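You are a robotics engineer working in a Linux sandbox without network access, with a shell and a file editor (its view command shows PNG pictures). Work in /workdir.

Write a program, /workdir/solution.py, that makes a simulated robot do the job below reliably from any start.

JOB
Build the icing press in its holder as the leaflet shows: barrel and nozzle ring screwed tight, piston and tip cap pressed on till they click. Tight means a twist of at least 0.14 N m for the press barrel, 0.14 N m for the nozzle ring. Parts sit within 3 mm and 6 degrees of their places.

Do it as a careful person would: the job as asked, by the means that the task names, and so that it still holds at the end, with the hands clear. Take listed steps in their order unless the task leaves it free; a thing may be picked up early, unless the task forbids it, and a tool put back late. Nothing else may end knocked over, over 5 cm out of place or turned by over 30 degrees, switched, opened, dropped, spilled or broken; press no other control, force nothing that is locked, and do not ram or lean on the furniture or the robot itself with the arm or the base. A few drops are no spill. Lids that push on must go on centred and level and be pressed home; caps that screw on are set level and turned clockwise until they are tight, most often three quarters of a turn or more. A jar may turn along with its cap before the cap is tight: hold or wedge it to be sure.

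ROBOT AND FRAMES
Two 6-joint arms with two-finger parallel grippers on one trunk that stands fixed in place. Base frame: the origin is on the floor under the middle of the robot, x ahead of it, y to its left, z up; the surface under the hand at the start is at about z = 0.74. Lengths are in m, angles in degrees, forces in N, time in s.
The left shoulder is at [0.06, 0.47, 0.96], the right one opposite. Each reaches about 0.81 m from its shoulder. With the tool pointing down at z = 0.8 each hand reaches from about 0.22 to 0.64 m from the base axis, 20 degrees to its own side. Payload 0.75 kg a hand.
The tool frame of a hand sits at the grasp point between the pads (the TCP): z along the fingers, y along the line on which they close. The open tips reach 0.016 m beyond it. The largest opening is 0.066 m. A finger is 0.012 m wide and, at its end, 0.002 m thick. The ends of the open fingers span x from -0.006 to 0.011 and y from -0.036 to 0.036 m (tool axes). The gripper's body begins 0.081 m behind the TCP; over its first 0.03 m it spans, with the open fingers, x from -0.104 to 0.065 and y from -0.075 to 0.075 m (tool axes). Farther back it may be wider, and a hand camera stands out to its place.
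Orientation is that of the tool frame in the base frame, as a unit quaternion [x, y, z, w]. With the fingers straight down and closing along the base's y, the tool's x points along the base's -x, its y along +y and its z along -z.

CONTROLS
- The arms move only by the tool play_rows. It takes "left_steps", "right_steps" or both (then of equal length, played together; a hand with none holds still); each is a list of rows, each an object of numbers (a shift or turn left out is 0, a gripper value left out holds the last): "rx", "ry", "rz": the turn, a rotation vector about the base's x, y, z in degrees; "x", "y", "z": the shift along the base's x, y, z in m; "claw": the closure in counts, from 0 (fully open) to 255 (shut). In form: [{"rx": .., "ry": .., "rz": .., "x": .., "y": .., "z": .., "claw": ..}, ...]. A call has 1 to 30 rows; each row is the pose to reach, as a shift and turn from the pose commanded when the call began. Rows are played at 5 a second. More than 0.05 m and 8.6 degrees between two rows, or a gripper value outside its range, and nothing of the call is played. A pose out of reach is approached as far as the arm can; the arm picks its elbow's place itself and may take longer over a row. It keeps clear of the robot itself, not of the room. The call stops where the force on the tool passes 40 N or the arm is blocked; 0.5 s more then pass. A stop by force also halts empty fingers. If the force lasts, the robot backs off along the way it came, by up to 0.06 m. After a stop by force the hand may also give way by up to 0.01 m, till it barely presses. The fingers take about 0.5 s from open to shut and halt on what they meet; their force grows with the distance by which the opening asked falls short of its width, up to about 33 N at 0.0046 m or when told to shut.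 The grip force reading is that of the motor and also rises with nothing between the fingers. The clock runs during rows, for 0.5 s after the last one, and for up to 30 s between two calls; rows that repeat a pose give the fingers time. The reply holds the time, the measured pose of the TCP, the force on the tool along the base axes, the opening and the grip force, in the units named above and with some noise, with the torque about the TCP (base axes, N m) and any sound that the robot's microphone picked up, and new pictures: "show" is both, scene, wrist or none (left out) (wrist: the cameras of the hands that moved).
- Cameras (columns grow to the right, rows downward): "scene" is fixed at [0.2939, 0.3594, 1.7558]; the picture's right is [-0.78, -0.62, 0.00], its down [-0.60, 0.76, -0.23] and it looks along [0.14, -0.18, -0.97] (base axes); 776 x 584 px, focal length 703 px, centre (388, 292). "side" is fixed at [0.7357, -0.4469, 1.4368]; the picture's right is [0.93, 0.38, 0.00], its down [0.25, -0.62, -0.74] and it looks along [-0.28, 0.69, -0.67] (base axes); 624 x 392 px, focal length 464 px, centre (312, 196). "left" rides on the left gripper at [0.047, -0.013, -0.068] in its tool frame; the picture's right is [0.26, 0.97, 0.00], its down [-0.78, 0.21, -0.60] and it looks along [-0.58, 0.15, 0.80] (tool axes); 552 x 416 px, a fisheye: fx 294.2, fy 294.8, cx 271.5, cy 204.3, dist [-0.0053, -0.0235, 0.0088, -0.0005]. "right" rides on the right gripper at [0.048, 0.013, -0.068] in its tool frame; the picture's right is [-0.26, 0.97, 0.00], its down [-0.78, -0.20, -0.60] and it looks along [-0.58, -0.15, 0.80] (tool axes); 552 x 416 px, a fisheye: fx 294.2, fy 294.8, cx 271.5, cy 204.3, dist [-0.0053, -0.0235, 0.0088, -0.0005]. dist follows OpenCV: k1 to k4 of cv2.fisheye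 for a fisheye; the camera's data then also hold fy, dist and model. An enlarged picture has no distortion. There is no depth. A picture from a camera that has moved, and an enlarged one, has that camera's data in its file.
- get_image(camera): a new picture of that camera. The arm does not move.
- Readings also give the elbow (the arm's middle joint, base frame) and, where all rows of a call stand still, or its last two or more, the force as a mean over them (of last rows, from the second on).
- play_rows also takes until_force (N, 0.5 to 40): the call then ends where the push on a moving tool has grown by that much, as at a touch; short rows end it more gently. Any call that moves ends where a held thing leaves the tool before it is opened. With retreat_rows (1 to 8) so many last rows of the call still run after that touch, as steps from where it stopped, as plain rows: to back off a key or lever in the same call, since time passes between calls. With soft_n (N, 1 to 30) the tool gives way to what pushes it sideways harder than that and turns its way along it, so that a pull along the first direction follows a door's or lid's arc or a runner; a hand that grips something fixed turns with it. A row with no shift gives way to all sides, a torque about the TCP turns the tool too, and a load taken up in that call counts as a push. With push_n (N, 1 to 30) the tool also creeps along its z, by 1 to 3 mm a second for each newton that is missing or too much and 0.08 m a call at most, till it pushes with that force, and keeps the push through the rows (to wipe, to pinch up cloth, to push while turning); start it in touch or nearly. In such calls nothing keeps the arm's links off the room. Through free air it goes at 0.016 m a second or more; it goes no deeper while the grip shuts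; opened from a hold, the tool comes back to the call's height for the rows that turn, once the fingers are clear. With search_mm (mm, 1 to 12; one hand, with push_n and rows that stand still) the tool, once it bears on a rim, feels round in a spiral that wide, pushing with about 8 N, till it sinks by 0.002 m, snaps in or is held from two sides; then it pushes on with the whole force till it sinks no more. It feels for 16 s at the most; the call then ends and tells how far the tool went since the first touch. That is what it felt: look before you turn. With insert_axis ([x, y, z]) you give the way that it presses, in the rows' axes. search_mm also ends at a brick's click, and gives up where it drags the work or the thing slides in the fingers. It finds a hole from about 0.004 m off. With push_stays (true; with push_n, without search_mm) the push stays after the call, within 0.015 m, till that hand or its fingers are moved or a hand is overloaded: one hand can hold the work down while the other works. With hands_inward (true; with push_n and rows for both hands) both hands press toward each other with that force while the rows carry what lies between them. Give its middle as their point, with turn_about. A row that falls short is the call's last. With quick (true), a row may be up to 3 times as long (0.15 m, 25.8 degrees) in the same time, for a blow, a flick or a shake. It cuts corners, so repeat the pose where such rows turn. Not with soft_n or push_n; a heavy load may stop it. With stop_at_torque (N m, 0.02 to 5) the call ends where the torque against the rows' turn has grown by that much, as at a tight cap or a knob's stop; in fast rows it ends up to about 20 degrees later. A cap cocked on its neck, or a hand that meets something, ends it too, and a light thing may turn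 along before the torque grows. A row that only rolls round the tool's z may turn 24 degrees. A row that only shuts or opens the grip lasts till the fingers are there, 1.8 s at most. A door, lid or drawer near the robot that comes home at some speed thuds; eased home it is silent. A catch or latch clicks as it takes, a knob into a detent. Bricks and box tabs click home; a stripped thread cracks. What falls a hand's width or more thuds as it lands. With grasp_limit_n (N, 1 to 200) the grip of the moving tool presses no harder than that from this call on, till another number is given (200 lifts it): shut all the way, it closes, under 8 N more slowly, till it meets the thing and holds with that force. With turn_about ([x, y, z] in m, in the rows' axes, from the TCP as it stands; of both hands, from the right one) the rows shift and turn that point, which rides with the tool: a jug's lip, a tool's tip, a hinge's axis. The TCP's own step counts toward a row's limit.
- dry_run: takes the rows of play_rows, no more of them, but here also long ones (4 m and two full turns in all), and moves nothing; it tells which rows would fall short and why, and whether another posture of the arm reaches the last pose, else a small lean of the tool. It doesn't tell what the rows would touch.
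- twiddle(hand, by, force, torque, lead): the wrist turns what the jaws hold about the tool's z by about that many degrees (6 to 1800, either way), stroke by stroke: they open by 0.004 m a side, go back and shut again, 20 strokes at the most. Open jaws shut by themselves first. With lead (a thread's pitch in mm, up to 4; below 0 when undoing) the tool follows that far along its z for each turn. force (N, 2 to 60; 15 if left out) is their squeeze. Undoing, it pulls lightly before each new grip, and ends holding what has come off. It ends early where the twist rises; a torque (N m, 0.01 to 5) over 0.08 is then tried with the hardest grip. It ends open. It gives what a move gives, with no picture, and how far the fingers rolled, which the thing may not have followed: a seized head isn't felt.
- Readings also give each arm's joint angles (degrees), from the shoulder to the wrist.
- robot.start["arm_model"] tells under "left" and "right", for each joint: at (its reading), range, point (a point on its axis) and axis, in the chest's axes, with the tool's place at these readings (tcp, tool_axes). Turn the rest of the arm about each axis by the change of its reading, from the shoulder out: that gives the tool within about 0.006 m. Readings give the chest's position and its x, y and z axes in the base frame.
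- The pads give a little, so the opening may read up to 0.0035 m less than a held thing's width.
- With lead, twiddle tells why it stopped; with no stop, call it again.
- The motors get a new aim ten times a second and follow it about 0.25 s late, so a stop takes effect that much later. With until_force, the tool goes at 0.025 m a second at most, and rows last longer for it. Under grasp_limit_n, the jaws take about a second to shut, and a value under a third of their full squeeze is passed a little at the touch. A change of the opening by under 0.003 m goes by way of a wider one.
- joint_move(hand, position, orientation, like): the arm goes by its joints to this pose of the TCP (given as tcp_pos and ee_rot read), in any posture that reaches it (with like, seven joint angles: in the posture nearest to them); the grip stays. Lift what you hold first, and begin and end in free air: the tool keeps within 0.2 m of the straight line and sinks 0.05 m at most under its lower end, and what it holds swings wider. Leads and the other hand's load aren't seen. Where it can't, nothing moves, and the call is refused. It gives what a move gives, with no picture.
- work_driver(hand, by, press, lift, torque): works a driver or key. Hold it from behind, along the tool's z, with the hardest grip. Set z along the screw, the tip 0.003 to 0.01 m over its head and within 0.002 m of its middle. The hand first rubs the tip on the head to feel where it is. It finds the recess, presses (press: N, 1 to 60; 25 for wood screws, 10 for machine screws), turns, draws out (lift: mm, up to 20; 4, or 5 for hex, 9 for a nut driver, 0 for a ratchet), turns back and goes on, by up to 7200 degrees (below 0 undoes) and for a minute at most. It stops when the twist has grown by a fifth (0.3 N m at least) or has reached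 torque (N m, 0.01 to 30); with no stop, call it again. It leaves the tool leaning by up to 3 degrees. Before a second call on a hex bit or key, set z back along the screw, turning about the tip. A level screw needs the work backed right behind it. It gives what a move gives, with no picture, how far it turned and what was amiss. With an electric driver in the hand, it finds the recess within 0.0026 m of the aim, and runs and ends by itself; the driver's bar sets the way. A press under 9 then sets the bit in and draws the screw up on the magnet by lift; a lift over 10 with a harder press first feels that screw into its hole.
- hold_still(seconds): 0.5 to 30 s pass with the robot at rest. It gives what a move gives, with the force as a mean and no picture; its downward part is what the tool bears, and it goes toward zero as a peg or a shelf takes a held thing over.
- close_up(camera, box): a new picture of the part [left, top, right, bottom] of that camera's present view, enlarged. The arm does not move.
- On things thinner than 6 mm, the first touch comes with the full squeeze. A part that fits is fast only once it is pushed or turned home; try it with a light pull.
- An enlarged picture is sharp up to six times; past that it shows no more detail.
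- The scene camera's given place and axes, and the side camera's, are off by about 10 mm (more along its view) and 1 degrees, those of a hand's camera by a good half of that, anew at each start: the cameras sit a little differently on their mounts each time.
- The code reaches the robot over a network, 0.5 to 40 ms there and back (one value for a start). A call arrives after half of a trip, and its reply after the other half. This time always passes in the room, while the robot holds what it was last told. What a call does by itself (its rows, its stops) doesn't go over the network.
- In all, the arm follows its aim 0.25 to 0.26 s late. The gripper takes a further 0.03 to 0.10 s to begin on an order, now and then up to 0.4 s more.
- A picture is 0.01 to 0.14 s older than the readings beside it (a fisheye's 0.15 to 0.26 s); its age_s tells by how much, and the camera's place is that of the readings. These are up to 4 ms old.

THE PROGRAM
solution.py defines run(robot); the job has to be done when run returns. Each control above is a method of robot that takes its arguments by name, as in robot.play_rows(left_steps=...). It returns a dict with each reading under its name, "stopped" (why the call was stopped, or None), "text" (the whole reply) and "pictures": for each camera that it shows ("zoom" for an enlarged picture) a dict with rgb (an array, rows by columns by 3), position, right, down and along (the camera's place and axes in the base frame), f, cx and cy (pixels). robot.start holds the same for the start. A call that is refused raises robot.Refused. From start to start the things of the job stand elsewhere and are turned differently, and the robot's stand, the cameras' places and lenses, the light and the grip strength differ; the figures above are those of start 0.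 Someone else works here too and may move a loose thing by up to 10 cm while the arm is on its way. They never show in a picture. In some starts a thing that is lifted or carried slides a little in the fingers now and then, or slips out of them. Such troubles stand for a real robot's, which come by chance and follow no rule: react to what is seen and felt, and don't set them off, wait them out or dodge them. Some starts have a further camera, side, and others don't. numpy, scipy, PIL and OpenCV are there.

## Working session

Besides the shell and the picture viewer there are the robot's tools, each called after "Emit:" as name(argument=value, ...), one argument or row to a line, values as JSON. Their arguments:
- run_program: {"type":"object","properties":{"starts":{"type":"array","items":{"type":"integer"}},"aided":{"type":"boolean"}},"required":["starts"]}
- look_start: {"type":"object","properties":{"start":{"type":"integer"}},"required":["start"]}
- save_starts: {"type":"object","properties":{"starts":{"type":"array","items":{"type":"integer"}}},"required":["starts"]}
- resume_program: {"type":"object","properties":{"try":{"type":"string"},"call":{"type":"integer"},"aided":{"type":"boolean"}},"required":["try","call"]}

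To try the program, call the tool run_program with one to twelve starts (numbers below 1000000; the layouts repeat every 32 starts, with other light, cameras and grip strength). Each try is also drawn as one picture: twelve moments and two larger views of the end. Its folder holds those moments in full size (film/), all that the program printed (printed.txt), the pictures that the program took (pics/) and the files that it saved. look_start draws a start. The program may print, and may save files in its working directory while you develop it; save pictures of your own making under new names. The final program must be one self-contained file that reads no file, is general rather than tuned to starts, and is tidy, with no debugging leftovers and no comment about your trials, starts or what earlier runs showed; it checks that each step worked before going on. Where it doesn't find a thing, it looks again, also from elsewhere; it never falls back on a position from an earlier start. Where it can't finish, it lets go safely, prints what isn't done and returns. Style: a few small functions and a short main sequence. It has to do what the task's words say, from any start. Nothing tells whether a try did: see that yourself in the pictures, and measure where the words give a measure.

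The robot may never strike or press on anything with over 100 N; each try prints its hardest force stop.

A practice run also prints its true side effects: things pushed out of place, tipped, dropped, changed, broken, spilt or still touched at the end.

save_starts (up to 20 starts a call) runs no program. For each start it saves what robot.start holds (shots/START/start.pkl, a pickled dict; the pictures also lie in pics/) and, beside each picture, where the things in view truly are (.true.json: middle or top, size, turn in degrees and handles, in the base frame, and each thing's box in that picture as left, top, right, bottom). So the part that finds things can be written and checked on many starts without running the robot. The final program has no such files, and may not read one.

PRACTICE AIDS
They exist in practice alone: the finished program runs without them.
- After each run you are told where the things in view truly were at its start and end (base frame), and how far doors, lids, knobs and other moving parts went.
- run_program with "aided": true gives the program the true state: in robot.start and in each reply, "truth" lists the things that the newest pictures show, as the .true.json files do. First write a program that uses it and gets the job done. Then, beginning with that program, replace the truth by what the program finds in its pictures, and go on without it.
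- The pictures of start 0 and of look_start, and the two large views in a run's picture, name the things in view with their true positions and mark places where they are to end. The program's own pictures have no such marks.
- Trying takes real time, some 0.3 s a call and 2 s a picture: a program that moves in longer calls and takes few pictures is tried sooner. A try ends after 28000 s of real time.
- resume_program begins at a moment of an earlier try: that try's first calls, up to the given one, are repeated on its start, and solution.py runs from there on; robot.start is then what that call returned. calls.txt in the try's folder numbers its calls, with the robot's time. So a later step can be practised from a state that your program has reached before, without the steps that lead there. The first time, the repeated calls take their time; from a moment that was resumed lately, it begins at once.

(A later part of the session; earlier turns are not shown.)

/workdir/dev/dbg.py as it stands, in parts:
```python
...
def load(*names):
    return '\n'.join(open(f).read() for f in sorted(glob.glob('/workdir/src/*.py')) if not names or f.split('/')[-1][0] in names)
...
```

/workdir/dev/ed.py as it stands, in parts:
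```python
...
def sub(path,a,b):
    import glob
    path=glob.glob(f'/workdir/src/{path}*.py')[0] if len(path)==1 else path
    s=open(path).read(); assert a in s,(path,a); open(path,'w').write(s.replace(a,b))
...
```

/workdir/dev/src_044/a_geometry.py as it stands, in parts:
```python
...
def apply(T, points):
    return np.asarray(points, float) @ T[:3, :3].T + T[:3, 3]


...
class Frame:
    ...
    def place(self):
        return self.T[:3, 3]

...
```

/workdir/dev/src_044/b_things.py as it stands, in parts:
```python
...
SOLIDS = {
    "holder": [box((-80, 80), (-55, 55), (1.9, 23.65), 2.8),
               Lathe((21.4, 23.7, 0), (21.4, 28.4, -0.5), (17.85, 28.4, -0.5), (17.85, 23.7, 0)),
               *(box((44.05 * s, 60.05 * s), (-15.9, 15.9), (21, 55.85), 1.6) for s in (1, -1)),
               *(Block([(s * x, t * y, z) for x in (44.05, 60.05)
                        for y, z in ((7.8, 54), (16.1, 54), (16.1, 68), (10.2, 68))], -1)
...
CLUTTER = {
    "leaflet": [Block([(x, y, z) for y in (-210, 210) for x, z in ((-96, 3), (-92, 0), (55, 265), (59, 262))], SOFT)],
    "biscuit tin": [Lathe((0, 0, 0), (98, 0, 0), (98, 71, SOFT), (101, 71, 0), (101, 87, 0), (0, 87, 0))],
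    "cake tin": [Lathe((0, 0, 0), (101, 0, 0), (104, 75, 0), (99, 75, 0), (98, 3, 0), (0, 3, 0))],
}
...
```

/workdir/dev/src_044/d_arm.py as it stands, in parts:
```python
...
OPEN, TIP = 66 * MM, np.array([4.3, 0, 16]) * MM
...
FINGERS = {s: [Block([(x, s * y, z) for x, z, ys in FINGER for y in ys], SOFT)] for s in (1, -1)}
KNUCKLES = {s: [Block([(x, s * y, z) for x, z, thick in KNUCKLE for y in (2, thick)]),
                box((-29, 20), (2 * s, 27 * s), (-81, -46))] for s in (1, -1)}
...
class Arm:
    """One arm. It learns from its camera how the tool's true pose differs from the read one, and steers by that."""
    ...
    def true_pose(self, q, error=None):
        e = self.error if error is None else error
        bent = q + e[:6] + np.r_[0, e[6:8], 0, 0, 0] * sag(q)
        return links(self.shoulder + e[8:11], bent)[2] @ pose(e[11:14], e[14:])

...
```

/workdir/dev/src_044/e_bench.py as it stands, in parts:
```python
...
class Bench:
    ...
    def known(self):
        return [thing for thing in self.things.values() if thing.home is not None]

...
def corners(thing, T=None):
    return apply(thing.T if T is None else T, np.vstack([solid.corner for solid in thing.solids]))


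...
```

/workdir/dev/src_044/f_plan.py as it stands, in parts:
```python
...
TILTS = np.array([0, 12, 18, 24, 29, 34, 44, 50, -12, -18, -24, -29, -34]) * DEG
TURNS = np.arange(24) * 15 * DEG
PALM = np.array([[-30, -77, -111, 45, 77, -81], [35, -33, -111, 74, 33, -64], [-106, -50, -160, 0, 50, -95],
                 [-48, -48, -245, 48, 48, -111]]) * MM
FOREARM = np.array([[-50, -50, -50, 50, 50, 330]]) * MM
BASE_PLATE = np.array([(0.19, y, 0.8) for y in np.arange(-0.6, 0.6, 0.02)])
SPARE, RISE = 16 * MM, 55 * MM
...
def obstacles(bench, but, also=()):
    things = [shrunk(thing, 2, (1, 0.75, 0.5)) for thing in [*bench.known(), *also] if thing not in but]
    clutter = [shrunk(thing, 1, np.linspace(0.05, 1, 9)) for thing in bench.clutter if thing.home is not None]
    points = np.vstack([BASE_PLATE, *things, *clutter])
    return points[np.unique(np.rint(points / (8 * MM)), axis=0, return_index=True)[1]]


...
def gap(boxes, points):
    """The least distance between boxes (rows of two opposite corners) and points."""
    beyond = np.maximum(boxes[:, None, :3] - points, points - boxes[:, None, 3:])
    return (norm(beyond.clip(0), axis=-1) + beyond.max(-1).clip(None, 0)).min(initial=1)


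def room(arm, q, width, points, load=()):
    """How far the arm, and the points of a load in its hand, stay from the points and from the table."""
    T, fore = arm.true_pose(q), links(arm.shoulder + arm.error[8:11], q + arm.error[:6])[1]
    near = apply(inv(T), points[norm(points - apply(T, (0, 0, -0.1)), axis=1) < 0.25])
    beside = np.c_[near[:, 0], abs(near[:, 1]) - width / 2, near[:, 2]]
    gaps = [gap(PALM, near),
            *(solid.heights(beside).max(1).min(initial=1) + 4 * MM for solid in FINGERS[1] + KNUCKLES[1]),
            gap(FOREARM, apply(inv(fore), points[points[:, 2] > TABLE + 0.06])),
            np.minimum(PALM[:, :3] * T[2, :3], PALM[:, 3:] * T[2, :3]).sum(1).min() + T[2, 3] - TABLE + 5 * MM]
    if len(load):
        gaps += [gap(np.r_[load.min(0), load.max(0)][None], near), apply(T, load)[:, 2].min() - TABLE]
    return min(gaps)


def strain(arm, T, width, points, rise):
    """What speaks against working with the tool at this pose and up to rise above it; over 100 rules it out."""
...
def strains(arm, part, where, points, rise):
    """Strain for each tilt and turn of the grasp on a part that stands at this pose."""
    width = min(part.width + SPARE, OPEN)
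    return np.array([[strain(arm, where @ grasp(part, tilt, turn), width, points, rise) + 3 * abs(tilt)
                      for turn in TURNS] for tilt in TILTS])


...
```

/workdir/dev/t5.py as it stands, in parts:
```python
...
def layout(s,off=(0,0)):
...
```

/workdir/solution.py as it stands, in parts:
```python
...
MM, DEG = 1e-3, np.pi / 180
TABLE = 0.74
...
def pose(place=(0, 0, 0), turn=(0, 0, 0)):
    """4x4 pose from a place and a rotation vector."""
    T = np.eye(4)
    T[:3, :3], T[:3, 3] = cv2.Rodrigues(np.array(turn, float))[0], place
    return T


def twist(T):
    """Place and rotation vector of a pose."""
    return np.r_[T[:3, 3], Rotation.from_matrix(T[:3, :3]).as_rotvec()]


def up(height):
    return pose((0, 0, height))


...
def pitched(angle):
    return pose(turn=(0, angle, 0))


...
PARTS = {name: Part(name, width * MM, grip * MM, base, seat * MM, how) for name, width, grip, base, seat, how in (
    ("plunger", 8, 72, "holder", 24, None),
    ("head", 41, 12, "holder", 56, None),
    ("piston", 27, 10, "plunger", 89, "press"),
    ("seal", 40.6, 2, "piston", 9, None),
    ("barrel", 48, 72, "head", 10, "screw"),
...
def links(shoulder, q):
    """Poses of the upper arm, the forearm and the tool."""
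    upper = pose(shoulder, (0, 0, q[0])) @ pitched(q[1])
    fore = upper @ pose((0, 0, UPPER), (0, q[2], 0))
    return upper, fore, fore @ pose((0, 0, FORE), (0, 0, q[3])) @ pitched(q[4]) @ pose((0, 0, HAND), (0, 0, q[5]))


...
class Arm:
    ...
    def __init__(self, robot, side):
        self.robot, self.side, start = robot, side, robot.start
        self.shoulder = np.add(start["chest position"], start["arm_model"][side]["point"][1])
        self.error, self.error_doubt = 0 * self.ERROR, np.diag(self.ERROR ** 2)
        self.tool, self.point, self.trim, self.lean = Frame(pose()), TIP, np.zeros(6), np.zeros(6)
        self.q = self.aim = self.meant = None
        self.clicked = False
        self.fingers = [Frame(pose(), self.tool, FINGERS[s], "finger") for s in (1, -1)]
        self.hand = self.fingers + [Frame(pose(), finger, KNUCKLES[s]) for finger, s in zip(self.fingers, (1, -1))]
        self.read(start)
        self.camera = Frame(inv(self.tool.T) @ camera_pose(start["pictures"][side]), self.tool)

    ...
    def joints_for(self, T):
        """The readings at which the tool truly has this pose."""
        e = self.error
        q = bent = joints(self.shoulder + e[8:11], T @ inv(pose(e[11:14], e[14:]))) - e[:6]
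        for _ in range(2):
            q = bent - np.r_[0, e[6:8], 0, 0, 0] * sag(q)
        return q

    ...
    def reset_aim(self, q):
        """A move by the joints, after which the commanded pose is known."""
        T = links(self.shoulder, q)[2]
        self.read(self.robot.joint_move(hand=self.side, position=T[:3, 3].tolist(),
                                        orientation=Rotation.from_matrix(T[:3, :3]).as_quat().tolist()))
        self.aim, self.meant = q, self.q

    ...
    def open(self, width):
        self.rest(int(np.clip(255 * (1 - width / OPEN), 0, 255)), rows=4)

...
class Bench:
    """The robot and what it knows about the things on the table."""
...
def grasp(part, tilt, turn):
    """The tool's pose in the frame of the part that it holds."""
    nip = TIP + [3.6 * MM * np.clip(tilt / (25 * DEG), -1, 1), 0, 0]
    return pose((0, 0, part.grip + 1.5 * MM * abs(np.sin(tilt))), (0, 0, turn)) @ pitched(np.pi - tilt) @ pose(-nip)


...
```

View /workdir/view/a.png

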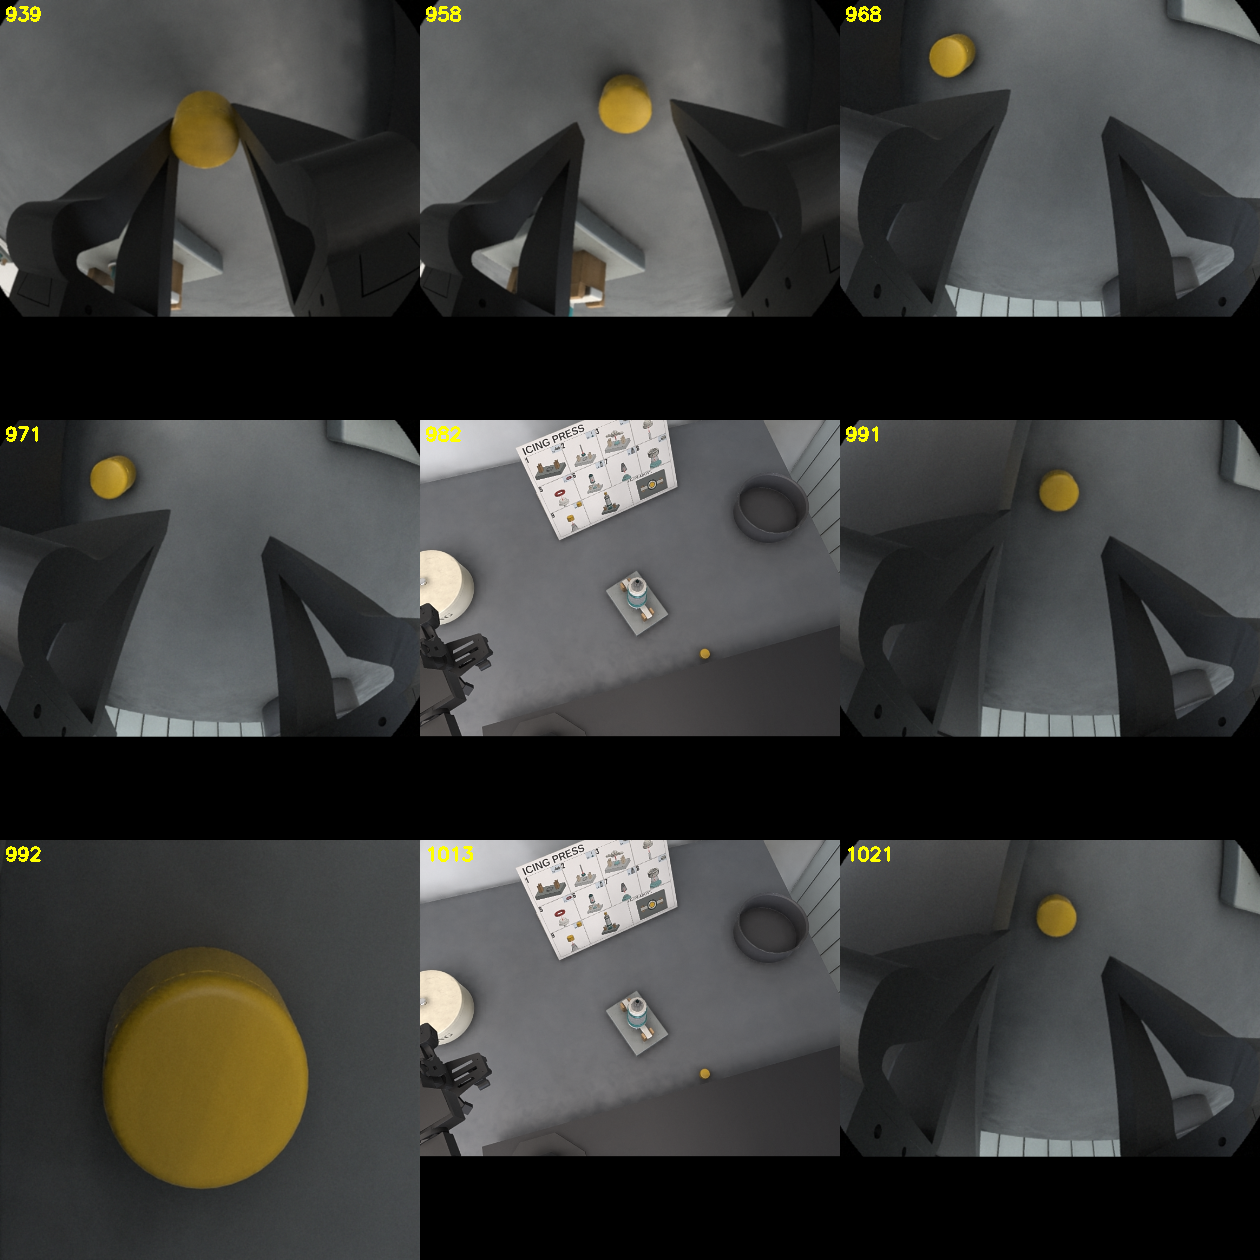

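```bash
cd /workdir && cat > dev/x15.py <<'EOF'

def run(robot):
    b=Bench(robot);arm=b.arms[0]
    arm.reset_aim(arm.joints_for(pose((0.33,0.15,0.95))@pitched(np.pi)))
    arm.open(42*MM)
    f=open('probe.txt','w')
    def probe(T):
        start=links(arm.shoulder,arm.aim)[2]
        rows=[]
        for TT in (up(0.93-T[2,3])@T,*[up(h)@T for h in np.arange(0.12,-0.001,-0.005)]):
            step=np.r_[TT[:3,3]-start[:3,3],twist(TT@inv(start))[3:]/DEG]
            rows.append(dict(zip(("x","y","z","rx","ry","rz"),step.tolist())))
        return robot.dry_run(left_steps=rows)
    for x in (0.18,0.2,0.22,0.24,0.26,0.28):
        for tilt,turn in ((0,-90),(0,0),(0,-45),(-25,0),(-40,0)):
            T=pose((x,0.15,TABLE))@grasp(PARTS['cap'],tilt*DEG,turn*DEG)
            try: r=probe(T)
            except robot.Refused as e: r={'text':'REFUSED '+str(e)}
            print(x,tilt,turn,{k:v for k,v in r.items() if k not in('pictures','truth')},file=f)
    f.close()
EOF
cat src/*.py dev/x15.py > solution.py
```

```text
(no output)
```

Emit:
run_program(
  starts=[3],
  aided=true,
)

```text
start 3: the program ran to its end; ended at 3 s after 32 calls; force stops 0; side effects: none; picture: runs/045_start3/film.png
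truly, at the start (base frame, m): press holder middle [0.393, 0.161, 0.774], turned 19.0 degrees; plunger middle [0.451, 0.553, 0.789], turned -54.0 degrees; winged press head middle [0.288, -0.005, 0.75], turned -31.0 degrees; piston seal middle [0.534, 0.065, 0.744], turned 53.0 degrees; star nozzle middle [0.554, -0.135, 0.76], turned -58.0 degrees; piston middle [0.374, 0.298, 0.75], turned -48.0 degrees; press barrel middle [0.556, -0.015, 0.793], turned -17.0 degrees; nozzle ring middle [0.511, 0.365, 0.749], turned -45.0 degrees; tip cap middle [0.43, -0.145, 0.75], turned -45.0 degrees; cake tin middle [0.57, -0.31, 0.777], turned -90.0 degrees
truly, at the end (base frame, m): press holder middle [0.393, 0.161, 0.774], turned 19.0 degrees; plunger middle [0.451, 0.553, 0.789], turned -54.0 degrees; winged press head middle [0.288, -0.005, 0.75], turned -31.0 degrees; piston seal middle [0.534, 0.065, 0.744], turned 53.0 degrees; star nozzle middle [0.554, -0.135, 0.76], turned -58.0 degrees; piston middle [0.374, 0.298, 0.75], turned -48.0 degrees; press barrel middle [0.556, -0.015, 0.793], turned -17.0 degrees; nozzle ring middle [0.511, 0.365, 0.749], turned -45.0 degrees; tip cap middle [0.43, -0.145, 0.75], turned -45.0 degrees; cake tin middle [0.57, -0.31, 0.777], turned -90.0 degrees
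```

```bash
cd /workdir && cp dev/sol_044.py solution.py; head -c 2500 runs/045_start3/probe.txt; echo; cut -c1-260 runs/045_start3/probe.txt
```

```text
0.18 0 -90 {'stopped': None, 'text': "left hand would fall short: row 8, 9, 10, 11, 12, 13, 14, 15, 16, 17, 18, 19, 20, 21, 22, 23, 24, 25, 26 (row 8: the arm would meet the robot's body; short by 0.003 m and 0.0 degrees; no clear posture reaches the last pose from here)", 'left hand would fall short': "row 8, 9, 10, 11, 12, 13, 14, 15, 16, 17, 18, 19, 20, 21, 22, 23, 24, 25, 26 (row 8: the arm would meet the robot's body; short by 0.003 m and 0.0 degrees; no clear posture reaches the last pose from here)"}
0.18 0 0 {'stopped': None, 'text': "left hand would fall short: row 8, 9, 10, 11, 12, 13, 14, 15, 16, 17, 18, 19, 20, 21, 22, 23, 24, 25, 26 (row 8: the arm would meet the robot's body; short by 0.003 m and 0.0 degrees; no clear posture reaches the last pose from here)", 'left hand would fall short': "row 8, 9, 10, 11, 12, 13, 14, 15, 16, 17, 18, 19, 20, 21, 22, 23, 24, 25, 26 (row 8: the arm would meet the robot's body; short by 0.003 m and 0.0 degrees; no clear posture reaches the last pose from here)"}
0.18 0 -45 {'stopped': None, 'text': "left hand would fall short: row 8, 9, 10, 11, 12, 13, 14, 15, 16, 17, 18, 19, 20, 21, 22, 23, 24, 25, 26 (row 8: the arm would meet the robot's body; short by 0.003 m and 0.0 degrees; no clear posture reaches the last pose from here)", 'left hand would fall short': "row 8, 9, 10, 11, 12, 13, 14, 15, 16, 17, 18, 19, 20, 21, 22, 23, 24, 25, 26 (row 8: the arm would meet the robot's body; short by 0.003 m and 0.0 degrees; no clear posture reaches the last pose from here)"}
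0.18 -25 0 {'stopped': None, 'text': "left hand would fall short: row 9, 10, 11, 12, 13, 14, 15, 16, 17, 18, 19, 20, 21, 22, 23, 24, 25, 26 (row 9: the arm would meet the robot's body; short by 0.006 m and 0.0 degrees; another posture of the arm reaches the last pose)", 'left hand would fall short': "row 9, 10, 11, 12, 13, 14, 15, 16, 17, 18, 19, 20, 21, 22, 23, 24, 25, 26 (row 9: the arm would meet the robot's body; short by 0.006 m and 0.0 degrees; another posture of the arm reaches the last pose)"}
0.18 -40 0 {'stopped': None, 'text': "left hand would fall short: row 9, 10, 11, 12, 13, 14, 15, 16, 17, 18, 19, 20, 21, 22, 23, 24, 25, 26 (row 9: the arm would meet the robot's body; short by 0.004 m and 0.0 degrees; another posture of the arm reaches the last pose)", 'left hand would fall short': "row 9, 10, 11, 12, 13, 14, 15, 16, 17, 18, 19, 20, 21, 22, 23, 24, 25, 26 (row 9: the arm would meet the robot's body; short by 0.004 m and 0.0 degrees; a
0.18 0 -90 {'stopped': None, 'text': "left hand would fall short: row 8, 9, 10, 11, 12, 13, 14, 15, 16, 17, 18, 19, 20, 21, 22, 23, 24, 25, 26 (row 8: the arm would meet the robot's body; short by 0.003 m and 0.0 degrees; no clear posture reaches the last pose
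0.18 0 0 {'stopped': None, 'text': "left hand would fall short: row 8, 9, 10, 11, 12, 13, 14, 15, 16, 17, 18, 19, 20, 21, 22, 23, 24, 25, 26 (row 8: the arm would meet the robot's body; short by 0.003 m and 0.0 degrees; no clear posture reaches the last pose f
0.18 0 -45 {'stopped': None, 'text': "left hand would fall short: row 8, 9, 10, 11, 12, 13, 14, 15, 16, 17, 18, 19, 20, 21, 22, 23, 24, 25, 26 (row 8: the arm would meet the robot's body; short by 0.003 m and 0.0 degrees; no clear posture reaches the last pose
0.18 -25 0 {'stopped': None, 'text': "left hand would fall short: row 9, 10, 11, 12, 13, 14, 15, 16, 17, 18, 19, 20, 21, 22, 23, 24, 25, 26 (row 9: the arm would meet the robot's body; short by 0.006 m and 0.0 degrees; another posture of the arm reaches the la
0.18 -40 0 {'stopped': None, 'text': "left hand would fall short: row 9, 10, 11, 12, 13, 14, 15, 16, 17, 18, 19, 20, 21, 22, 23, 24, 25, 26 (row 9: the arm would meet the robot's body; short by 0.004 m and 0.0 degrees; another posture of the arm reaches the la
0.2 0 -90 {'stopped': None, 'text': "left hand would fall short: row 9, 10, 11, 12, 13, 14, 15, 16, 17, 18, 19, 20, 21, 22, 23, 24, 25, 26 (row 9: the arm would meet the robot's body; short by 0.007 m and 0.0 degrees; no clear posture reaches the last pose fro
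0.2 0 0 {'stopped': None, 'text': "left hand would fall short: row 21, 22, 23, 24, 25, 26 (row 21: the arm would meet the robot's body; short by 0.004 m and 0.0 degrees; no clear posture reaches the last pose from here; it does with the tool turned by [-11.0, 
0.2 0 -45 {'stopped': None, 'text': "left hand would fall short: row 10, 11, 12, 13, 14, 15, 16, 17, 18, 19, 20, 21, 22, 23, 24, 25, 26 (row 10: the arm would meet the robot's body; short by 0.003 m and 0.0 degrees; no clear posture reaches the last pose from 
0.2 -25 0 {'stopped': None, 'text': 'every row is in reach', 'every row is in reach': ''}
0.2 -40 0 {'stopped': None, 'text': 'every row is in reach', 'every row is in reach': ''}
0.22 0 -90 {'stopped': None, 'text': "left hand would fall short: row 18, 19, 20, 21, 22, 23, 24, 25, 26 (row 18: the arm would meet the robot's body; short by 0.007 m and 0.0 degrees; no clear posture reaches the last pose from here; it does with the tool tur
0.22 0 0 {'stopped': None, 'text': "left hand would fall short: row 26 (row 26: the arm would meet the robot's body; short by 0.007 m and 0.0 degrees; no clear posture reaches the last pose from here; it does with the tool turned by [-11.0, 11.0, 0.0] degrees 
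0.22 0 -45 {'stopped': None, 'text': "left hand would fall short: row 19, 20, 21, 22, 23, 24, 25, 26 (row 19: the arm would meet the robot's body; short by 0.004 m and 0.0 degrees; no clear posture reaches the last pose from here; it does with the tool turned 
0.22 -25 0 {'stopped': None, 'text': 'every row is in reach', 'every row is in reach': ''}
0.22 -40 0 {'stopped': None, 'text': 'every row is in reach', 'every row is in reach': ''}
0.24 0 -90 {'stopped': None, 'text': "left hand would fall short: row 26 (row 26: the arm would meet the robot's body; short by 0.004 m and 0.0 degrees; no clear posture reaches the last pose from here; it does with the tool turned by [0.0, 15.0, 0.0] degrees 
0.24 0 0 {'stopped': None, 'text': 'every row is in reach', 'every row is in reach': ''}
0.24 0 -45 {'stopped': None, 'text': 'every row is in reach', 'every row is in reach': ''}
0.24 -25 0 {'stopped': None, 'text': 'every row is in reach', 'every row is in reach': ''}
0.24 -40 0 {'stopped': None, 'text': 'every row is in reach', 'every row is in reach': ''}
0.26 0 -90 {'stopped': None, 'text': 'every row is in reach', 'every row is in reach': ''}
0.26 0 0 {'stopped': None, 'text': 'every row is in reach', 'every row is in reach': ''}
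0.26 0 -45 {'stopped': None, 'text': 'every row is in reach', 'every row is in reach': ''}
0.26 -25 0 {'stopped': None, 'text': 'every row is in reach', 'every row is in reach': ''}
0.26 -40 0 {'stopped': None, 'text': 'every row is in reach', 'every row is in reach': ''}
0.28 0 -90 {'stopped': None, 'text': 'every row is in reach', 'every row is in reach': ''}
0.28 0 0 {'stopped': None, 'text': 'every row is in reach', 'every row is in reach': ''}
0.28 0 -45 {'stopped': None, 'text': 'every row is in reach', 'every row is in reach': ''}
0.28 -25 0 {'stopped': None, 'text': 'every row is in reach', 'every row is in reach': ''}
0.28 -40 0 {'stopped': None, 'text': 'every row is in reach', 'every row is in reach': ''}
```

```bash
cd /workdir && cat dev/layouts.py; head -50 dev/t5.py; echo ------; head -40 dev/t6.py; echo -----; head -40 dev/t7.py; cat dev/ed.py; python - <<'EOF'
import json
for s in (8,):
    for t in json.load(open(f'/workdir/shots/{s}/pics/000_scene.true.json')): print(t)
EOF
```

```text
import json,glob,pickle,numpy as np
from PIL import Image
for s in range(32):
    th={}
    for f in glob.glob(f'shots/{s}/pics/*.true.json'):
        for t in json.load(open(f))['things']: th[t['name']]=t
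    d=pickle.load(open(f'shots/{s}/start.pkl','rb'))
    print(s,list(d['pictures']),d['pictures']['scene']['position'],d['pictures']['scene']['along'],d['pictures']['scene']['f'],d['left_tcp_pos'],d['right_tcp_pos'])
    print('   ','; '.join(f"{n.split()[-1]} {t['centre'][0]:.2f},{t['centre'][1]:.2f}"+(f" y{t['yaw']:.0f}" if n in('press holder','winged press head') else '')+(f" T{t['tilt']}" if t['tilt'] else '') for n,t in sorted(th.items())))
    if s<4: print({n:(t['size'],t['foot_top_z']) for n,t in th.items()})
for k in range(2):
    ims=[Image.open(f'shots/{s}/pics/000_scene.png').resize((485,365)) for s in range(16*k,16*k+16)]
    M=Image.new('RGB',(485*4,365*4))
    for i,im in enumerate(ims): M.paste(im,(485*(i%4),365*(i//4)))
    M.save(f'view/scenes{k}.png')
# strain of taking each part in each layout, with the stack built up to it
import os;os.environ['OMP_NUM_THREADS']=os.environ['OPENBLAS_NUM_THREADS']='1'
from dbg import *
exec(load())
import multiprocessing as mp
def layout(s,off=(0,0)):
    class R: start=pickle.load(open(f"/workdir/shots/{s}/start.pkl",'rb'))
    b=Bench(R);tr={t['name']:t for f in glob.glob(f'/workdir/shots/{s}/pics/*.true.json') for t in json.load(open(f))['things']}
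    for f in glob.glob('/workdir/runs/03[14]*')+glob.glob('/workdir/runs/02[89]*'):
        if int(f.split('start')[1])%32==s and len([n for n in tr if n in NAMES])<9:
            ck=sorted(glob.glob(f+'/ck/[0-9]*.pkl'),key=lambda x:int(x.split('/')[-1][:-4]))[4];tr={t['name']:t for t in pickle.load(open(ck,'rb'))['truth'].values()}|tr
    for n,t in tr.items():
        if n in NAMES: th=b.things[NAMES[n]];th.local=th.home=pose((*t['centre'][:2],TABLE),(0,0,t['yaw']*DEG))
    for a in b.arms: a.error[8:10]=off
    return b
def one(s):
    b=layout(s,(float(sys.argv[1])*MM,0));o=[]
    for n,part in PARTS.items():
        t=b.things[n]
        if t.home is None: o.append(n+'?');t.home=pose()
        else:
            pts=obstacles(b,[t]);c,a,i=min(((x.min(),a,x.argmin()) for a in b.arms for x in [strains(a,part,t.T,pts,RISE)]),key=lambda x:x[0])
            if c>25: o.append(f"{n} {c:.0f} tilt{TILTS[i//len(TURNS)]/DEG:.0f} d{norm((t.place-a.shoulder)[:2]):.2f}")
        t.local,t.parent=up(part.seat),b.things[part.base]
    return f"{s}: "+', '.join(o) if o else ''
if __name__=='__main__': print(*filter(None,mp.Pool(2).map(one,range(32))),sep=' | ')
------
sys_argv=None
from t5 import *
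def room2(arm,q,width,points):
    T, fore = arm.true_pose(q), links(arm.shoulder + arm.error[8:11], q + arm.error[:6])[1]
    near = apply(inv(T), points[norm(points - apply(T, (0, 0, -0.1)), axis=1) < 0.25])
    f=np.c_[near[:, 0], abs(near[:, 1]) - width / 2, near[:, 2]]
    g=lambda s:(f@s.planes[:,:3].T+s.planes[:,3]).max(1).min()
    return np.array([g(FINGERS[1][0]),min(map(g,KNUCKLES[1])),*[gap(p[None],near) for p in PALM],gap(FOREARM, apply(inv(fore), points[points[:, 2] > TABLE + 0.06]))])/MM
np.set_printoptions(precision=0,suppress=True,linewidth=200)
for s,name in ((13,'piston'),(21,'nozzle'),(31,'seal')):
  for built in (1,0):
    b=layout(s)
    for n,part in PARTS.items():
        if n==name: break
        if built: t=b.things[n];t.local,t.parent=up(part.seat),b.things[part.base]
    t=b.things[name];pts=obstacles(b,[t]);w=part.width+SPARE;o=[]
    for a in b.arms:
        for tilt in np.array([18,24,29,34,39,44,50,56,-24,-29,-34,-39,-44,-50])*DEG:
            for turn in np.arange(72)*5*DEG:
                T=t.T@grasp(part,tilt,turn);c=strain(a,T,w,BASE_PLATE,RISE)
                if c<100: r=room2(a,a.joints_for(T),w,pts);o.append((r.min(),f"{a.side} tilt{tilt/DEG:.0f} turn{turn/DEG:.0f} c{c:.0f} {r}"))
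    o.sort(reverse=True);print(s,name,built,*[x[1] for x in o[:3]],sep='\n   ')
-----
# whole plan of each layout
from t5 import *
import t5
_bg=t5.best_grasp
def one(s):
    b=layout(s,(float(sys.argv[1])*MM,float(sys.argv[2])*MM));o=[];t0=time.time()
    def note(tag,t,a,h):
        T=t.T@h;c=strain(a,T,min(PARTS[t.name].width+SPARE,OPEN),obstacles(b,[t]),RISE)
        if c>25 or tag=='E':o.append(f"{tag}{t.name[:3]}{a.side[0]}{np.degrees(np.arcsin(-h[2,0])):.0f}:{c:.0f}")
    for i,(n,part) in enumerate(PARTS.items()):
        t=b.things[n]
        for m in list(PARTS)[i+1:]:
            x=b.things[m];p=x.home is not None and plan_clearing(b,x)
            if p: note('E',x,*p[:2]);o[-1]+=f'@{i}';x.put(p[2])
        seat=Frame(up(part.seat),b.things[part.base]);entry=max([5*MM]+[x.place[2]+HEIGHT[x.name]-seat.place[2] for x in b.known() if x.parent])
        try:
            for k in range(4*(t.home is not None)):
                a,h,p=plan_carry(b,t,seat.T,max(entry+25*MM,RISE));note('R'*k,t,a,h)
                if p is None:
                    c=strain(a,seat.T@best_heading(b,a,t,h,seat.T,max(entry+25*MM,RISE))@h,min(part.width+SPARE,OPEN),obstacles(b,[t]),max(entry+25*MM,RISE))
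                    if c>30: o.append(f'seat{n[:3]}{c:.0f}')
                    break
                t.put(p)
            else: o.append('LOOP '+n)
        except Setback: o.append('FAIL '+n)
        t.local,t.parent,t.home=up(part.seat),b.things[part.base],pose()
    return f"{s}({time.time()-t0:.0f}s): "+' '.join(o)
print(*mp.Pool(2).map(one,list(map(int,sys.argv[3:])) or range(32),1),sep=' | ')
import re
def sub(path,a,b):
    import glob
    path=glob.glob(f'/workdir/src/{path}*.py')[0] if len(path)==1 else path
    s=open(path).read(); assert a in s,(path,a); open(path,'w').write(s.replace(a,b))
def redef(path,name,new):
    """replaces a def (top level or method) by new text; empty text deletes it"""
    import glob
    path=glob.glob(f'/workdir/src/{path}*.py')[0] if len(path)==1 else path
    L=open(path).read().split('\n'); i=[k for k,l in enumerate(L) if re.match(rf' *(def|class) {name}[(:]',l)]; assert len(i)==1,(name,i); i=i[0]
    ind=len(L[i])-len(L[i].lstrip()); j=i+1
    while j<len(L) and (not L[j].strip() or len(L[j])-len(L[j].lstrip())>ind): j+=1
    e=j
    while not L[e-1].strip(): e-=1
    L[i:(e if new else j)]=new.strip('\n').split('\n') if new else []
    open(path,'w').write('\n'.join(L))
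time_s
things
```

```bash
cd /workdir/dev && cat > t8.py <<'EOF'
# parts moved by up to 10 cm: how often is there no grasp?
from t5 import *
import t5
def full(s):
    b=layout(s);tr={t['name']:t for f in glob.glob(f'/workdir/shots/{s}/pics/*.true.json') for t in json.load(open(f))['things']}
    c=tr.get('cake tin');l=tr.get('lid') or tr.get('biscuit tin');p=tr.get('press leaflet')
    return b,c and c['centre'],l and l['centre'],p and (p['centre'],p['yaw'])
if __name__=='__main__':
    for s in range(32): print(s,full(s)[1:])
    st=pickle.load(open(sorted(glob.glob('/workdir/runs/042_start210/ck/[0-9]*.pkl'))[3],'rb'))
    print([(n,twist(st['fr'][n][0]).round(3)) for n in CLUTTER])
EOF
python t8.py | cut -c1-150
```

```text
0 ([0.57, -0.31, 0.777], None, None)
1 (None, None, None)
2 (None, None, None)
3 ([0.57, -0.31, 0.777], None, None)
4 (None, None, None)
5 ([0.57, -0.31, 0.777], None, None)
6 (None, None, None)
7 (None, None, None)
8 (None, None, None)
9 ([0.57, -0.41, 0.777], None, None)
10 (None, None, None)
11 ([0.57, -0.51, 0.777], None, None)
12 (None, None, None)
13 ([0.57, -0.41, 0.777], None, None)
14 ([0.57, -0.31, 0.777], [0.58, 0.71, 0.828], None)
15 ([0.57, -0.36, 0.777], None, None)
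16 (None, None, None)
17 (None, None, None)
18 ([0.57, -0.31, 0.777], None, None)
19 ([0.57, -0.51, 0.777], None, None)
20 (None, None, None)
21 (None, None, None)
22 (None, None, ([0.758, 0.108, 0.873], -85.0))
23 (None, [0.58, 0.61, 0.828], ([0.781, 0.134, 0.873], -95.0))
24 ([0.57, -0.41, 0.777], None, None)
25 (None, None, None)
26 (None, None, ([0.769, 0.068, 0.873], -95.0))
27 (None, [0.63, 0.61, 0.828], None)
28 (None, None, None)
29 ([0.57, -0.41, 0.777], None, None)
30 (None, None, ([0.733, 0.127, 0.873], -89.0))
31 (None, None, None)
[('leaflet', array([ 0.801,  0.249,  0.74 ,  0.   ,  0.   , -0.183])), ('biscuit tin', array([0., 0., 0., 0., 0., 0.])), ('cake tin', array([ 0.579, -
```

```bash
cd /workdir/dev && cat > t8.py <<'EOF'
# parts moved by up to 10 cm: how often is there no grasp?
from t5 import *
def table():
    L={}
    for f in sorted(glob.glob('/workdir/runs/0[34]*_start*/log.txt')):
        s=int(f.split('start')[1].split('/')[0])%32;ls=[l for l in open(f) if 'PLAN' in l or 'CLEAR' in l]
        if not ls: continue
        c=int(ls[0].split()[0][1:]);cks=sorted(int(x.split('/')[-1][:-4]) for x in glob.glob(f[:-7]+'ck/[0-9]*.pkl'));cks=[k for k in cks if k>c]
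        if not cks or c>150: continue
        st=pickle.load(open(f[:-7]+f'ck/{cks[0]}.pkl','rb'))
        if 'leaflet' in st['fr'] and len(st['fr']['leaflet'])==3:
            for n,v in st['fr'].items():
                if n in (SOLIDS|CLUTTER) and v[2] is not None: L.setdefault(s,{})[n]=v[0]
    return L
if not os.path.exists('lay.pkl'): pickle.dump(table(),open('lay.pkl','wb'))
L=pickle.load(open('lay.pkl','rb'))
def full(s,rng=None):
    class R: start=pickle.load(open(f"/workdir/shots/{s}/start.pkl",'rb'))
    b=Bench(R);l=L[s]
    if 'biscuit tin' not in l and 'cake tin' in l: l['biscuit tin']=pose((.01,1.02,0))@l['cake tin']
    for t in [*b.things.values(),*b.clutter]:
        if t.name in l: t.local=t.home=l[t.name].copy()
    if rng:
        for a in b.arms: a.error=rng.normal(size=17)*Arm.ERROR*.5
    return b
def cases(s,per=3):
    rng=np.random.default_rng(s);b=full(s,rng)
    for n,part in PARTS.items():
        t=b.things[n];pts=obstacles(b,[t]);pts=pts[pts[:,0]>.195];k=0;T0=t.local
        for _ in range(200):
            a=rng.uniform(0,7);t.local=pose(rng.uniform(.07,.1)*np.r_[np.cos(a),np.sin(a),0])@T0
            g=norm(corners(t)[::4,None,:2]-pts[:,:2],axis=-1).min()
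            if g>.022 and corners(t)[:,0].min()>.185 and min(norm((t.place-x.shoulder)[:2]) for x in b.arms)<.715:
                yield b,t,g;k+=1
                if k==per: break
        t.local,t.parent=up(part.seat),b.things[part.base]
def one(s):
    o=[]
    for b,t,g in cases(s):
        pts=obstacles(b,[t]);c=min(strains(a,PARTS[t.name],t.T,pts,RISE).min() for a in b.arms)
        near=min([x for x in b.known()+b.clutter if x is not t and x.home is not None],key=lambda x:norm(corners(x)[:,:2]-t.place[:2],axis=1).min())
        o.append((c,f"{s} {t.name} {c:.0f} g{g/MM:.0f} {near.name} d{min(norm((t.place-x.shoulder)[:2]) for x in b.arms):.2f} x{t.place[0]:.2f}"))
    return o
if __name__=='__main__':
    print(sorted(L),[sum(n in l for l in L.values()) for n in CLUTTER])
    r=sum(mp.Pool(2).map(one,sorted(L),1),[]);c=np.array([x[0] for x in r])
    print(len(c),[(k,int((c>k).sum())) for k in (30,60,100,150,240)]);print(*[x[1] for x in r if x[0]>60],sep='\n')
EOF
python - <<'EOF'
from ed import *
sub('f','BASE_PLATE = np.array([(0.19, y, 0.8) for y in np.arange(-0.6, 0.6, 0.02)])','BASE_PLATE = np.array([(x, y, 0.83) for x in (0.134, 0.154, 0.174) for y in np.arange(-0.6, 0.6, 0.02)])')
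sub('f','''    near = apply(inv(T), points[norm(points - apply(T, (0, 0, -0.1)), axis=1) < 0.25])
''','''    near = np.vstack([apply(inv(T), points), apply(inv(links(arm.shoulder, q)[2]), BASE_PLATE)])
    near = near[norm(near + (0, 0, 0.1), axis=1) < 0.25]
''')
sub('f','''    """How far the arm, and the points of a load in its hand, stay from the points and from the table."""
''','''    """How far the arm, and the points of a load in its hand, stay from the points and from the table.

    The robot keeps off its own base plate by its readings, so that plate also counts where they put it.
    """
''')
EOF
time python t8.py
```

```text
[0, 1, 2, 3, 4, 5, 6, 7, 8, 9, 10, 11, 12, 13, 14, 15, 16, 17, 18, 19, 20, 21, 22, 23, 24, 25, 26, 27, 28, 29, 30, 31] [32, 31, 32]
768 [(30, 12), (60, 8), (100, 8), (150, 5), (240, 5)]
1 seal 483 g24 leaflet d0.71 x0.60
5 nozzle 140 g76 cake tin d0.67 x0.63
17 seal 134 g43 nozzle d0.70 x0.59
17 seal 132 g45 nozzle d0.71 x0.59
17 nozzle 327 g57 leaflet d0.69 x0.58
18 nozzle 483 g55 cake tin d0.71 x0.72
22 cap 311 g60 leaflet d0.71 x0.61
29 head 1552 g46 leaflet d0.70 x0.64
real	3m30.963s
user	6m47.402s
sys	0m1.314s
```

```bash
cd /workdir/dev && cat > t9.py <<'EOF'
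from t8 import *
np.set_printoptions(precision=0,suppress=True,linewidth=200)
def room2(arm,q,width,points):
    T, fore = arm.true_pose(q), links(arm.shoulder + arm.error[8:11], q + arm.error[:6])[1]
    near = apply(inv(T), points[norm(points - apply(T, (0, 0, -0.1)), axis=1) < 0.25])
    f=np.c_[near[:, 0], abs(near[:, 1]) - width / 2, near[:, 2]]
    g=lambda s:(f@s.planes[:,:3].T+s.planes[:,3]).max(1).min()
    return np.array([g(FINGERS[1][0]),min(map(g,KNUCKLES[1])),*[gap(p[None],near) for p in PALM],gap(FOREARM, apply(inv(fore), points[points[:, 2] > TABLE + 0.06])),np.minimum(PALM[:, :3] * T[2, :3], PALM[:, 3:] * T[2, :3]).sum(1).min() + T[2, 3] - TABLE])/MM
def hard():
    for s,n in ((1,'seal'),(5,'nozzle'),(17,'seal'),(17,'nozzle'),(18,'nozzle'),(22,'cap'),(29,'head')):
        for b,t,g in cases(s):
            if t.name==n and min(strains(a,PARTS[n],t.T,obstacles(b,[t]),RISE).min() for a in b.arms)>60: yield s,b,t
    b=full(8)
    for n in ('plunger','head','piston'): b.things[n].local,b.things[n].parent=up(PARTS[n].seat),b.things[PARTS[n].base]
    b.things['seal'].local=pose((.698,-.278,TABLE));yield 264,b,b.things['seal']
if __name__=='__main__':
  for s,b,t in hard():
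    part=PARTS[t.name];pts=obstacles(b,[t]);w=min(part.width+SPARE,OPEN);a=min(b.arms,key=lambda a:norm(a.shoulder-t.place));o=[]
    print(s,t.name,(t.place/MM),[c.place[:2]/MM for c in b.clutter])
    fam={'std':[(grasp(part,ti,tu),w,(ti,tu)) for ti in TILTS for tu in TURNS],
         'fine':[(grasp(part,ti,tu),w,(ti,tu)) for ti in np.r_[20:61:4,-60:-19:4]*DEG for tu in np.arange(48)*7.5*DEG],
         'lean':[(grasp(part,ti,tu)@pose(TIP,(le*DEG,0,0))@pose(-TIP),w,(ti,tu,le*DEG)) for ti in TILTS for tu in TURNS for le in (-12,12)]}
    if t.name=='seal': fam['rim']=[(grasp(part,ti,tu)@pose((0,k*.0173,0)),.022,(ti,tu,k)) for ti in TILTS for tu in TURNS for k in (-1,1)]
    for n,F in fam.items():
        c,h,ww,p=min(((strain(a,t.T@h,ww,pts,RISE),h,ww,p) for h,ww,p in F),key=lambda x:x[0])
        print('   ',n,round(c),np.array(p)/DEG,room2(a,a.joints_for(t.T@h),ww,pts),a.joints_for(t.T@h)/DEG)
EOF
time python t9.py
```

```text
1 seal [597.   8. 740.] [array([777., 214.]), array([573., 635.]), array([ 557., -379.])]
    std 481 [ 44. 300.] [ 10.   7. -10.  -5.  14.   6.  14.  15.] [-38.  76.  37. -31.  26.  44.]
    fine 393 [ 40. 300.] [11. 11. -4.  1. 21. 11. 10. 22.] [-38.  78.  31. -22.  32.  35.]
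    lean 326 [ 44. 315.  12.] [ 8. 14. -2. -3. 22.  7. 21.  8.] [-37.  76.  38. -37.  26.  39.]
    rim 192 [ 44. 300.  57.] [10. 20.  1.  5. 30. 22. 29. 15.] [-36.  78.  33. -31.  28.  44.]
5 nozzle [ 626. -119.  740.] [array([787., 230.]), array([567., 707.]), array([ 549., -299.])]
    std 138 [-29. 180.] [22. 24.  4. 61. 24. 33. 73. 52.] [  41.   78.   32.  -22.   49. -131.]
    fine 35 [-44. 172.] [25. 33.  9. 55. 36. 42. 62. 12.] [ 45.  76.  44. -50.  42. -98.]
    lean 19 [ 44. 330. -12.] [22. 31. 15. 73. 43. 51. 71. 12.] [ 46.  78.  38. -50.  48.  97.]
17 seal [586.  -1. 740.] [array([793., 209.]), array([571., 664.]), array([ 573., -346.])]
    std 1553 [50. 30.] [  3. -11.  17.  -9.  42.  35.  99.   4.] [43. 79. 39.  0. 10. -1.]
    fine 1536 [-60. 195.] [  2.  -2.   6.  37.  -0.  16. 125. -34.] [  48.   80.   44. -100.   16.  -69.]
    lean 1553 [ 50.   0. -12.] [ 12.   2.  11. -10.  43.  31. 133.  -2.] [ 47.  80.  37. -51.  17.  71.]
    rim 1550 [ 50.  15. -57.] [  7.   1.  12. -10.  40.  35. 121.   4.] [ 46.  79.  38. -48.  17.  57.]
17 seal [587.  -1. 740.] [array([793., 209.]), array([571., 664.]), array([ 573., -346.])]
    std 1554 [50. 30.] [  4. -10.  17.  -9.  42.  35.  98.   4.] [43. 79. 38.  1. 10. -1.]
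    fine 1537 [-60. 195.] [  2.  -2.   5.  37.  -1.  15. 125. -34.] [ 48.  80.  44. -99.  16. -70.]
    lean 1554 [50. 45. 12.] [  0. -11.  14. -10.  36.  31.  98.  -2.] [43. 79. 40. -2.  8. -8.]
    rim 1551 [ 50.  15. -57.] [  8.   2.  11.  -9.  40.  35. 120.   4.] [ 46.  79.  37. -47.  17.  56.]
17 nozzle [585.  22. 740.] [array([793., 209.]), array([571., 664.]), array([ 573., -346.])]
    std 324 [ 50. 315.] [29. 23. 15. -3. 37.  3. -2.  7.] [-34.  72.  48. -58.  32.  79.]
    fine 30 [ 48. 308.] [29. 22. 10. 10. 50. 12. 10. 11.] [-33.  76.  39. -51.  42.  77.]
    lean 310 [ 50. 300. -12.] [21. 14.  6.  3. 33. -1. -2.  2.] [-34.  72.  49. -62.  31.  92.]
18 nozzle [ 716. -202.  740.] [array([801., 249.]), array([596., 731.]), array([ 579., -305.])]
    std 481 [44. 30.] [ 32.   4. -15.  -3.  17.  -3.  35.  18.] [ 18.  78.  35.  33.  29. -45.]
    fine 480 [40. 15.] [ 32.  -1. -13.  -7.  22.   3.  45.  25.] [22. 78. 34.  5. 28. -6.]
    lean 481 [ 44.  15. -12.] [ 32.   2. -15.  -1.  10.  -7.  32.  12.] [ 18.  78.  35.  38.  29. -40.]
22 cap [611.  18. 740.] [array([771., 116.]), array([590., 663.]), array([ 584., -352.])]
    std 309 [ 50. 285.] [16. 10.  0. -2. 29. 13. 39.  6.] [-31.  79.  41. -53.  25.  73.]
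    fine 483 [-40. 142.] [ 18.  11.  10.  63. -32. -46. -39.  21.] [-40.  79.  37.  23.  28. 149.]
    lean 266 [ 50. 270. -12.] [ 9.  7. -1. -0. 18. 17. 34.  0.] [-31.  78.  43. -58.  24.  87.]
29 head [636. -67. 740.] [array([782., 180.]), array([598., 621.]), array([ 576., -390.])]
    std 1549 [ 50. 330.] [ 61.  67.  55.  41. 103.  61.  85.  14.] [ 35.  81.  30.  10.  17. -17.]
    fine 1532 [-60. 135.] [ 50.  39.  42. 115. -22.  32. 112. -24.] [  40.   80.   41. -101.   13.  -75.]
    lean 1546 [ 50. 345.  12.] [51. 50. 42. 42. 93. 55. 86.  8.] [ 35.  81.  32.  10.  15. -26.]
264 seal [ 698. -278.  740.] [array([764.,  94.]), array([601., 574.]), array([ 592., -424.])]
    std 37 [ 50. 330.] [16. 21.  9. 66. 39. 51. 76.  4.] [ 29.  79.  38. -59.  50.  93.]
    fine 38 [ 48. 330.] [15. 21.  9. 65. 39. 50. 75.  8.] [ 28.  79.  37. -55.  50.  90.]
    lean 25 [-29. 180. -12.] [15. 14. 13. 60. 17. 33. 73. 37.] [  24.   79.   29.  -28.   53. -140.]
    rim 56 [ 44. 345.  57.] [31. 44.  6. 54. 36. 41. 61. 15.] [ 26.  74.  43. -49.  37.  75.]
real	0m19.705s
user	0m19.202s
sys	0m0.436s
```

```bash
cd /workdir && cmp solution.py dev/sol_044.py && diff <(cat src/*.py) solution.py; cd dev && python - <<'EOF'
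import pickle
d=pickle.load(open('/workdir/shots/8/start.pkl','rb'))
print(d['arm_model']['right']['range'])
from ed import *
sub('t9.py',"    b.things['seal'].local=pose((.698,-.278,TABLE))","    b.clutter[2].local=pose((.62,-.41,TABLE));print(b.holder.place/MM)\n    b.things['seal'].local=pose((.698,-.278,TABLE))")
sub('t9.py',"(29,'head')):","(29,'head'))[:int(sys.argv[1])]:")
EOF
python t9.py 0
```

```text
943c943
< BASE_PLATE = np.array([(x, y, 0.83) for x in (0.134, 0.154, 0.174) for y in np.arange(-0.6, 0.6, 0.02)])
---
> BASE_PLATE = np.array([(0.19, y, 0.8) for y in np.arange(-0.6, 0.6, 0.02)])
973,976c973
<     """How far the arm, and the points of a load in its hand, stay from the points and from the table.
< 
<     The robot keeps off its own base plate by its readings, so that plate also counts where they put it.
<     """
---
>     """How far the arm, and the points of a load in its hand, stay from the points and from the table."""
978,979c975
<     near = np.vstack([apply(inv(T), points), apply(inv(links(arm.shoulder, q)[2]), BASE_PLATE)])
<     near = near[norm(near + (0, 0, 0.1), axis=1) < 0.25]
---
>     near = apply(inv(T), points[norm(points - apply(T, (0, 0, -0.1)), axis=1) < 0.25])
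[[-175.0, 175.0], [-104.0, 70.0], [0.0, 0.0], [2.0, 178.0], [-175.0, 175.0], [-105.0, 126.0], [-175.0, 175.0]]
[516.  48. 740.]
264 seal [ 698. -278.  740.] [array([764.,  94.]), array([601., 574.]), array([ 620., -410.])]
    std 158 [ 50. 330.] [ 4. -0.  3. 53. 27. 39. 69.  4.] [ 29.  79.  38. -59.  50.  93.]
    fine 158 [-48. 150.] [11.  2.  3. 23. 31. 39. 69. -2.] [ 29.  79.  38. -56.  50. -89.]
    lean 236 [ 50. 315. -12.] [13.  3. -0. 56. 25. 37. 68. -2.] [ 29.  78.  40. -61.  49. 105.]
    rim 172 [-24. 180. -57.] [13. 11. 10. 39.  2. 25. 69. 61.] [  21.   78.   28.  -11.   52. -154.]
```

```bash
cd /workdir/dev && cat > t10.py <<'EOF'
from t5 import *
np.set_printoptions(precision=0,suppress=True,linewidth=200)
R=[]
for f in sorted(glob.glob('/workdir/runs/03[67]_start*')+glob.glob('/workdir/runs/043_start*')):
    ck=sorted(glob.glob(f+'/ck/[0-9]*.pkl'),key=lambda x:int(x.split('/')[-1][:-4]));st=pickle.load(open(ck[len(ck)//2],'rb'))
    if 'holder' not in st['truth']: continue
    off=st['fr']['holder'][0][:3,3]-[*st['truth']['holder']['centre'][:2],TABLE];b=layout(0);row=[off[:2]]
    for a,v in zip(b.arms,st['arms']):
        a.error=v['error'];T=pose(np.r_[.21,np.sign(a.shoulder[1])*.05,.76]+off)@pitched(np.pi)
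        row+=[a.error[8:11]-off,links(a.shoulder,a.joints_for(T))[2][:3,3]-(T[:3,3]-off)]
    R.append(np.concatenate(row)/MM)
R=np.array(R);print(len(R),'cols: frame off xy | left: shoulder resid xyz, read-true xyz | right: same');print(R[:8]);print(R.mean(0));print(R.std(0));print(abs(R).max(0))
EOF
python t10.py
```

```text
30 cols: frame off xy | left: shoulder resid xyz, read-true xyz | right: same
[[-14.   5.   5.   2.  -1.  -1.  -4.  -0. -12.   3.  -2.   7. -12.   1.]
 [-13.   7.   0.  -8.  -1.  -2.   2.   3.   7.  -5.  -2.  -3.   5.  -3.]
 [-27. -23.  -1.   2.   2.  -0.   2.  -0.   6.  -3.  -2.  -4.   3.  -1.]
 [-13. -16.  14.   7.  -1.  -3. -12.  -0. -10.  13.  -4.   0. -16.   1.]
 [ 30.  -1.  -2.  -2.  -1.  -0.   1.  -1.   4.  -6.  -2.  -1.   6.   1.]
 [ 12.   5.  -3.   2.   2.   2.   2.  -0.  -5.  -2.  -1.   3.  -5.  -1.]
 [  2.  21.  17.   7.  -1.  -9. -13.   1.  -3.  10.   1.  -3.  -3.   0.]
 [ -9. -22. -11.  -2.   1.   5.  10.  -0.  -8. -18.   5.  12.   1.  -1.]]
[-2. -3.  1.  1. -0. -1. -1.  0. -2.  1.  0.  1. -2.  0.]
[12. 16.  8.  5.  1.  4.  7.  1.  8.  7.  2.  4.  6.  1.]
[30. 33. 17. 14.  3.  9. 14.  5. 16. 18.  5. 12. 16.  3.]
```

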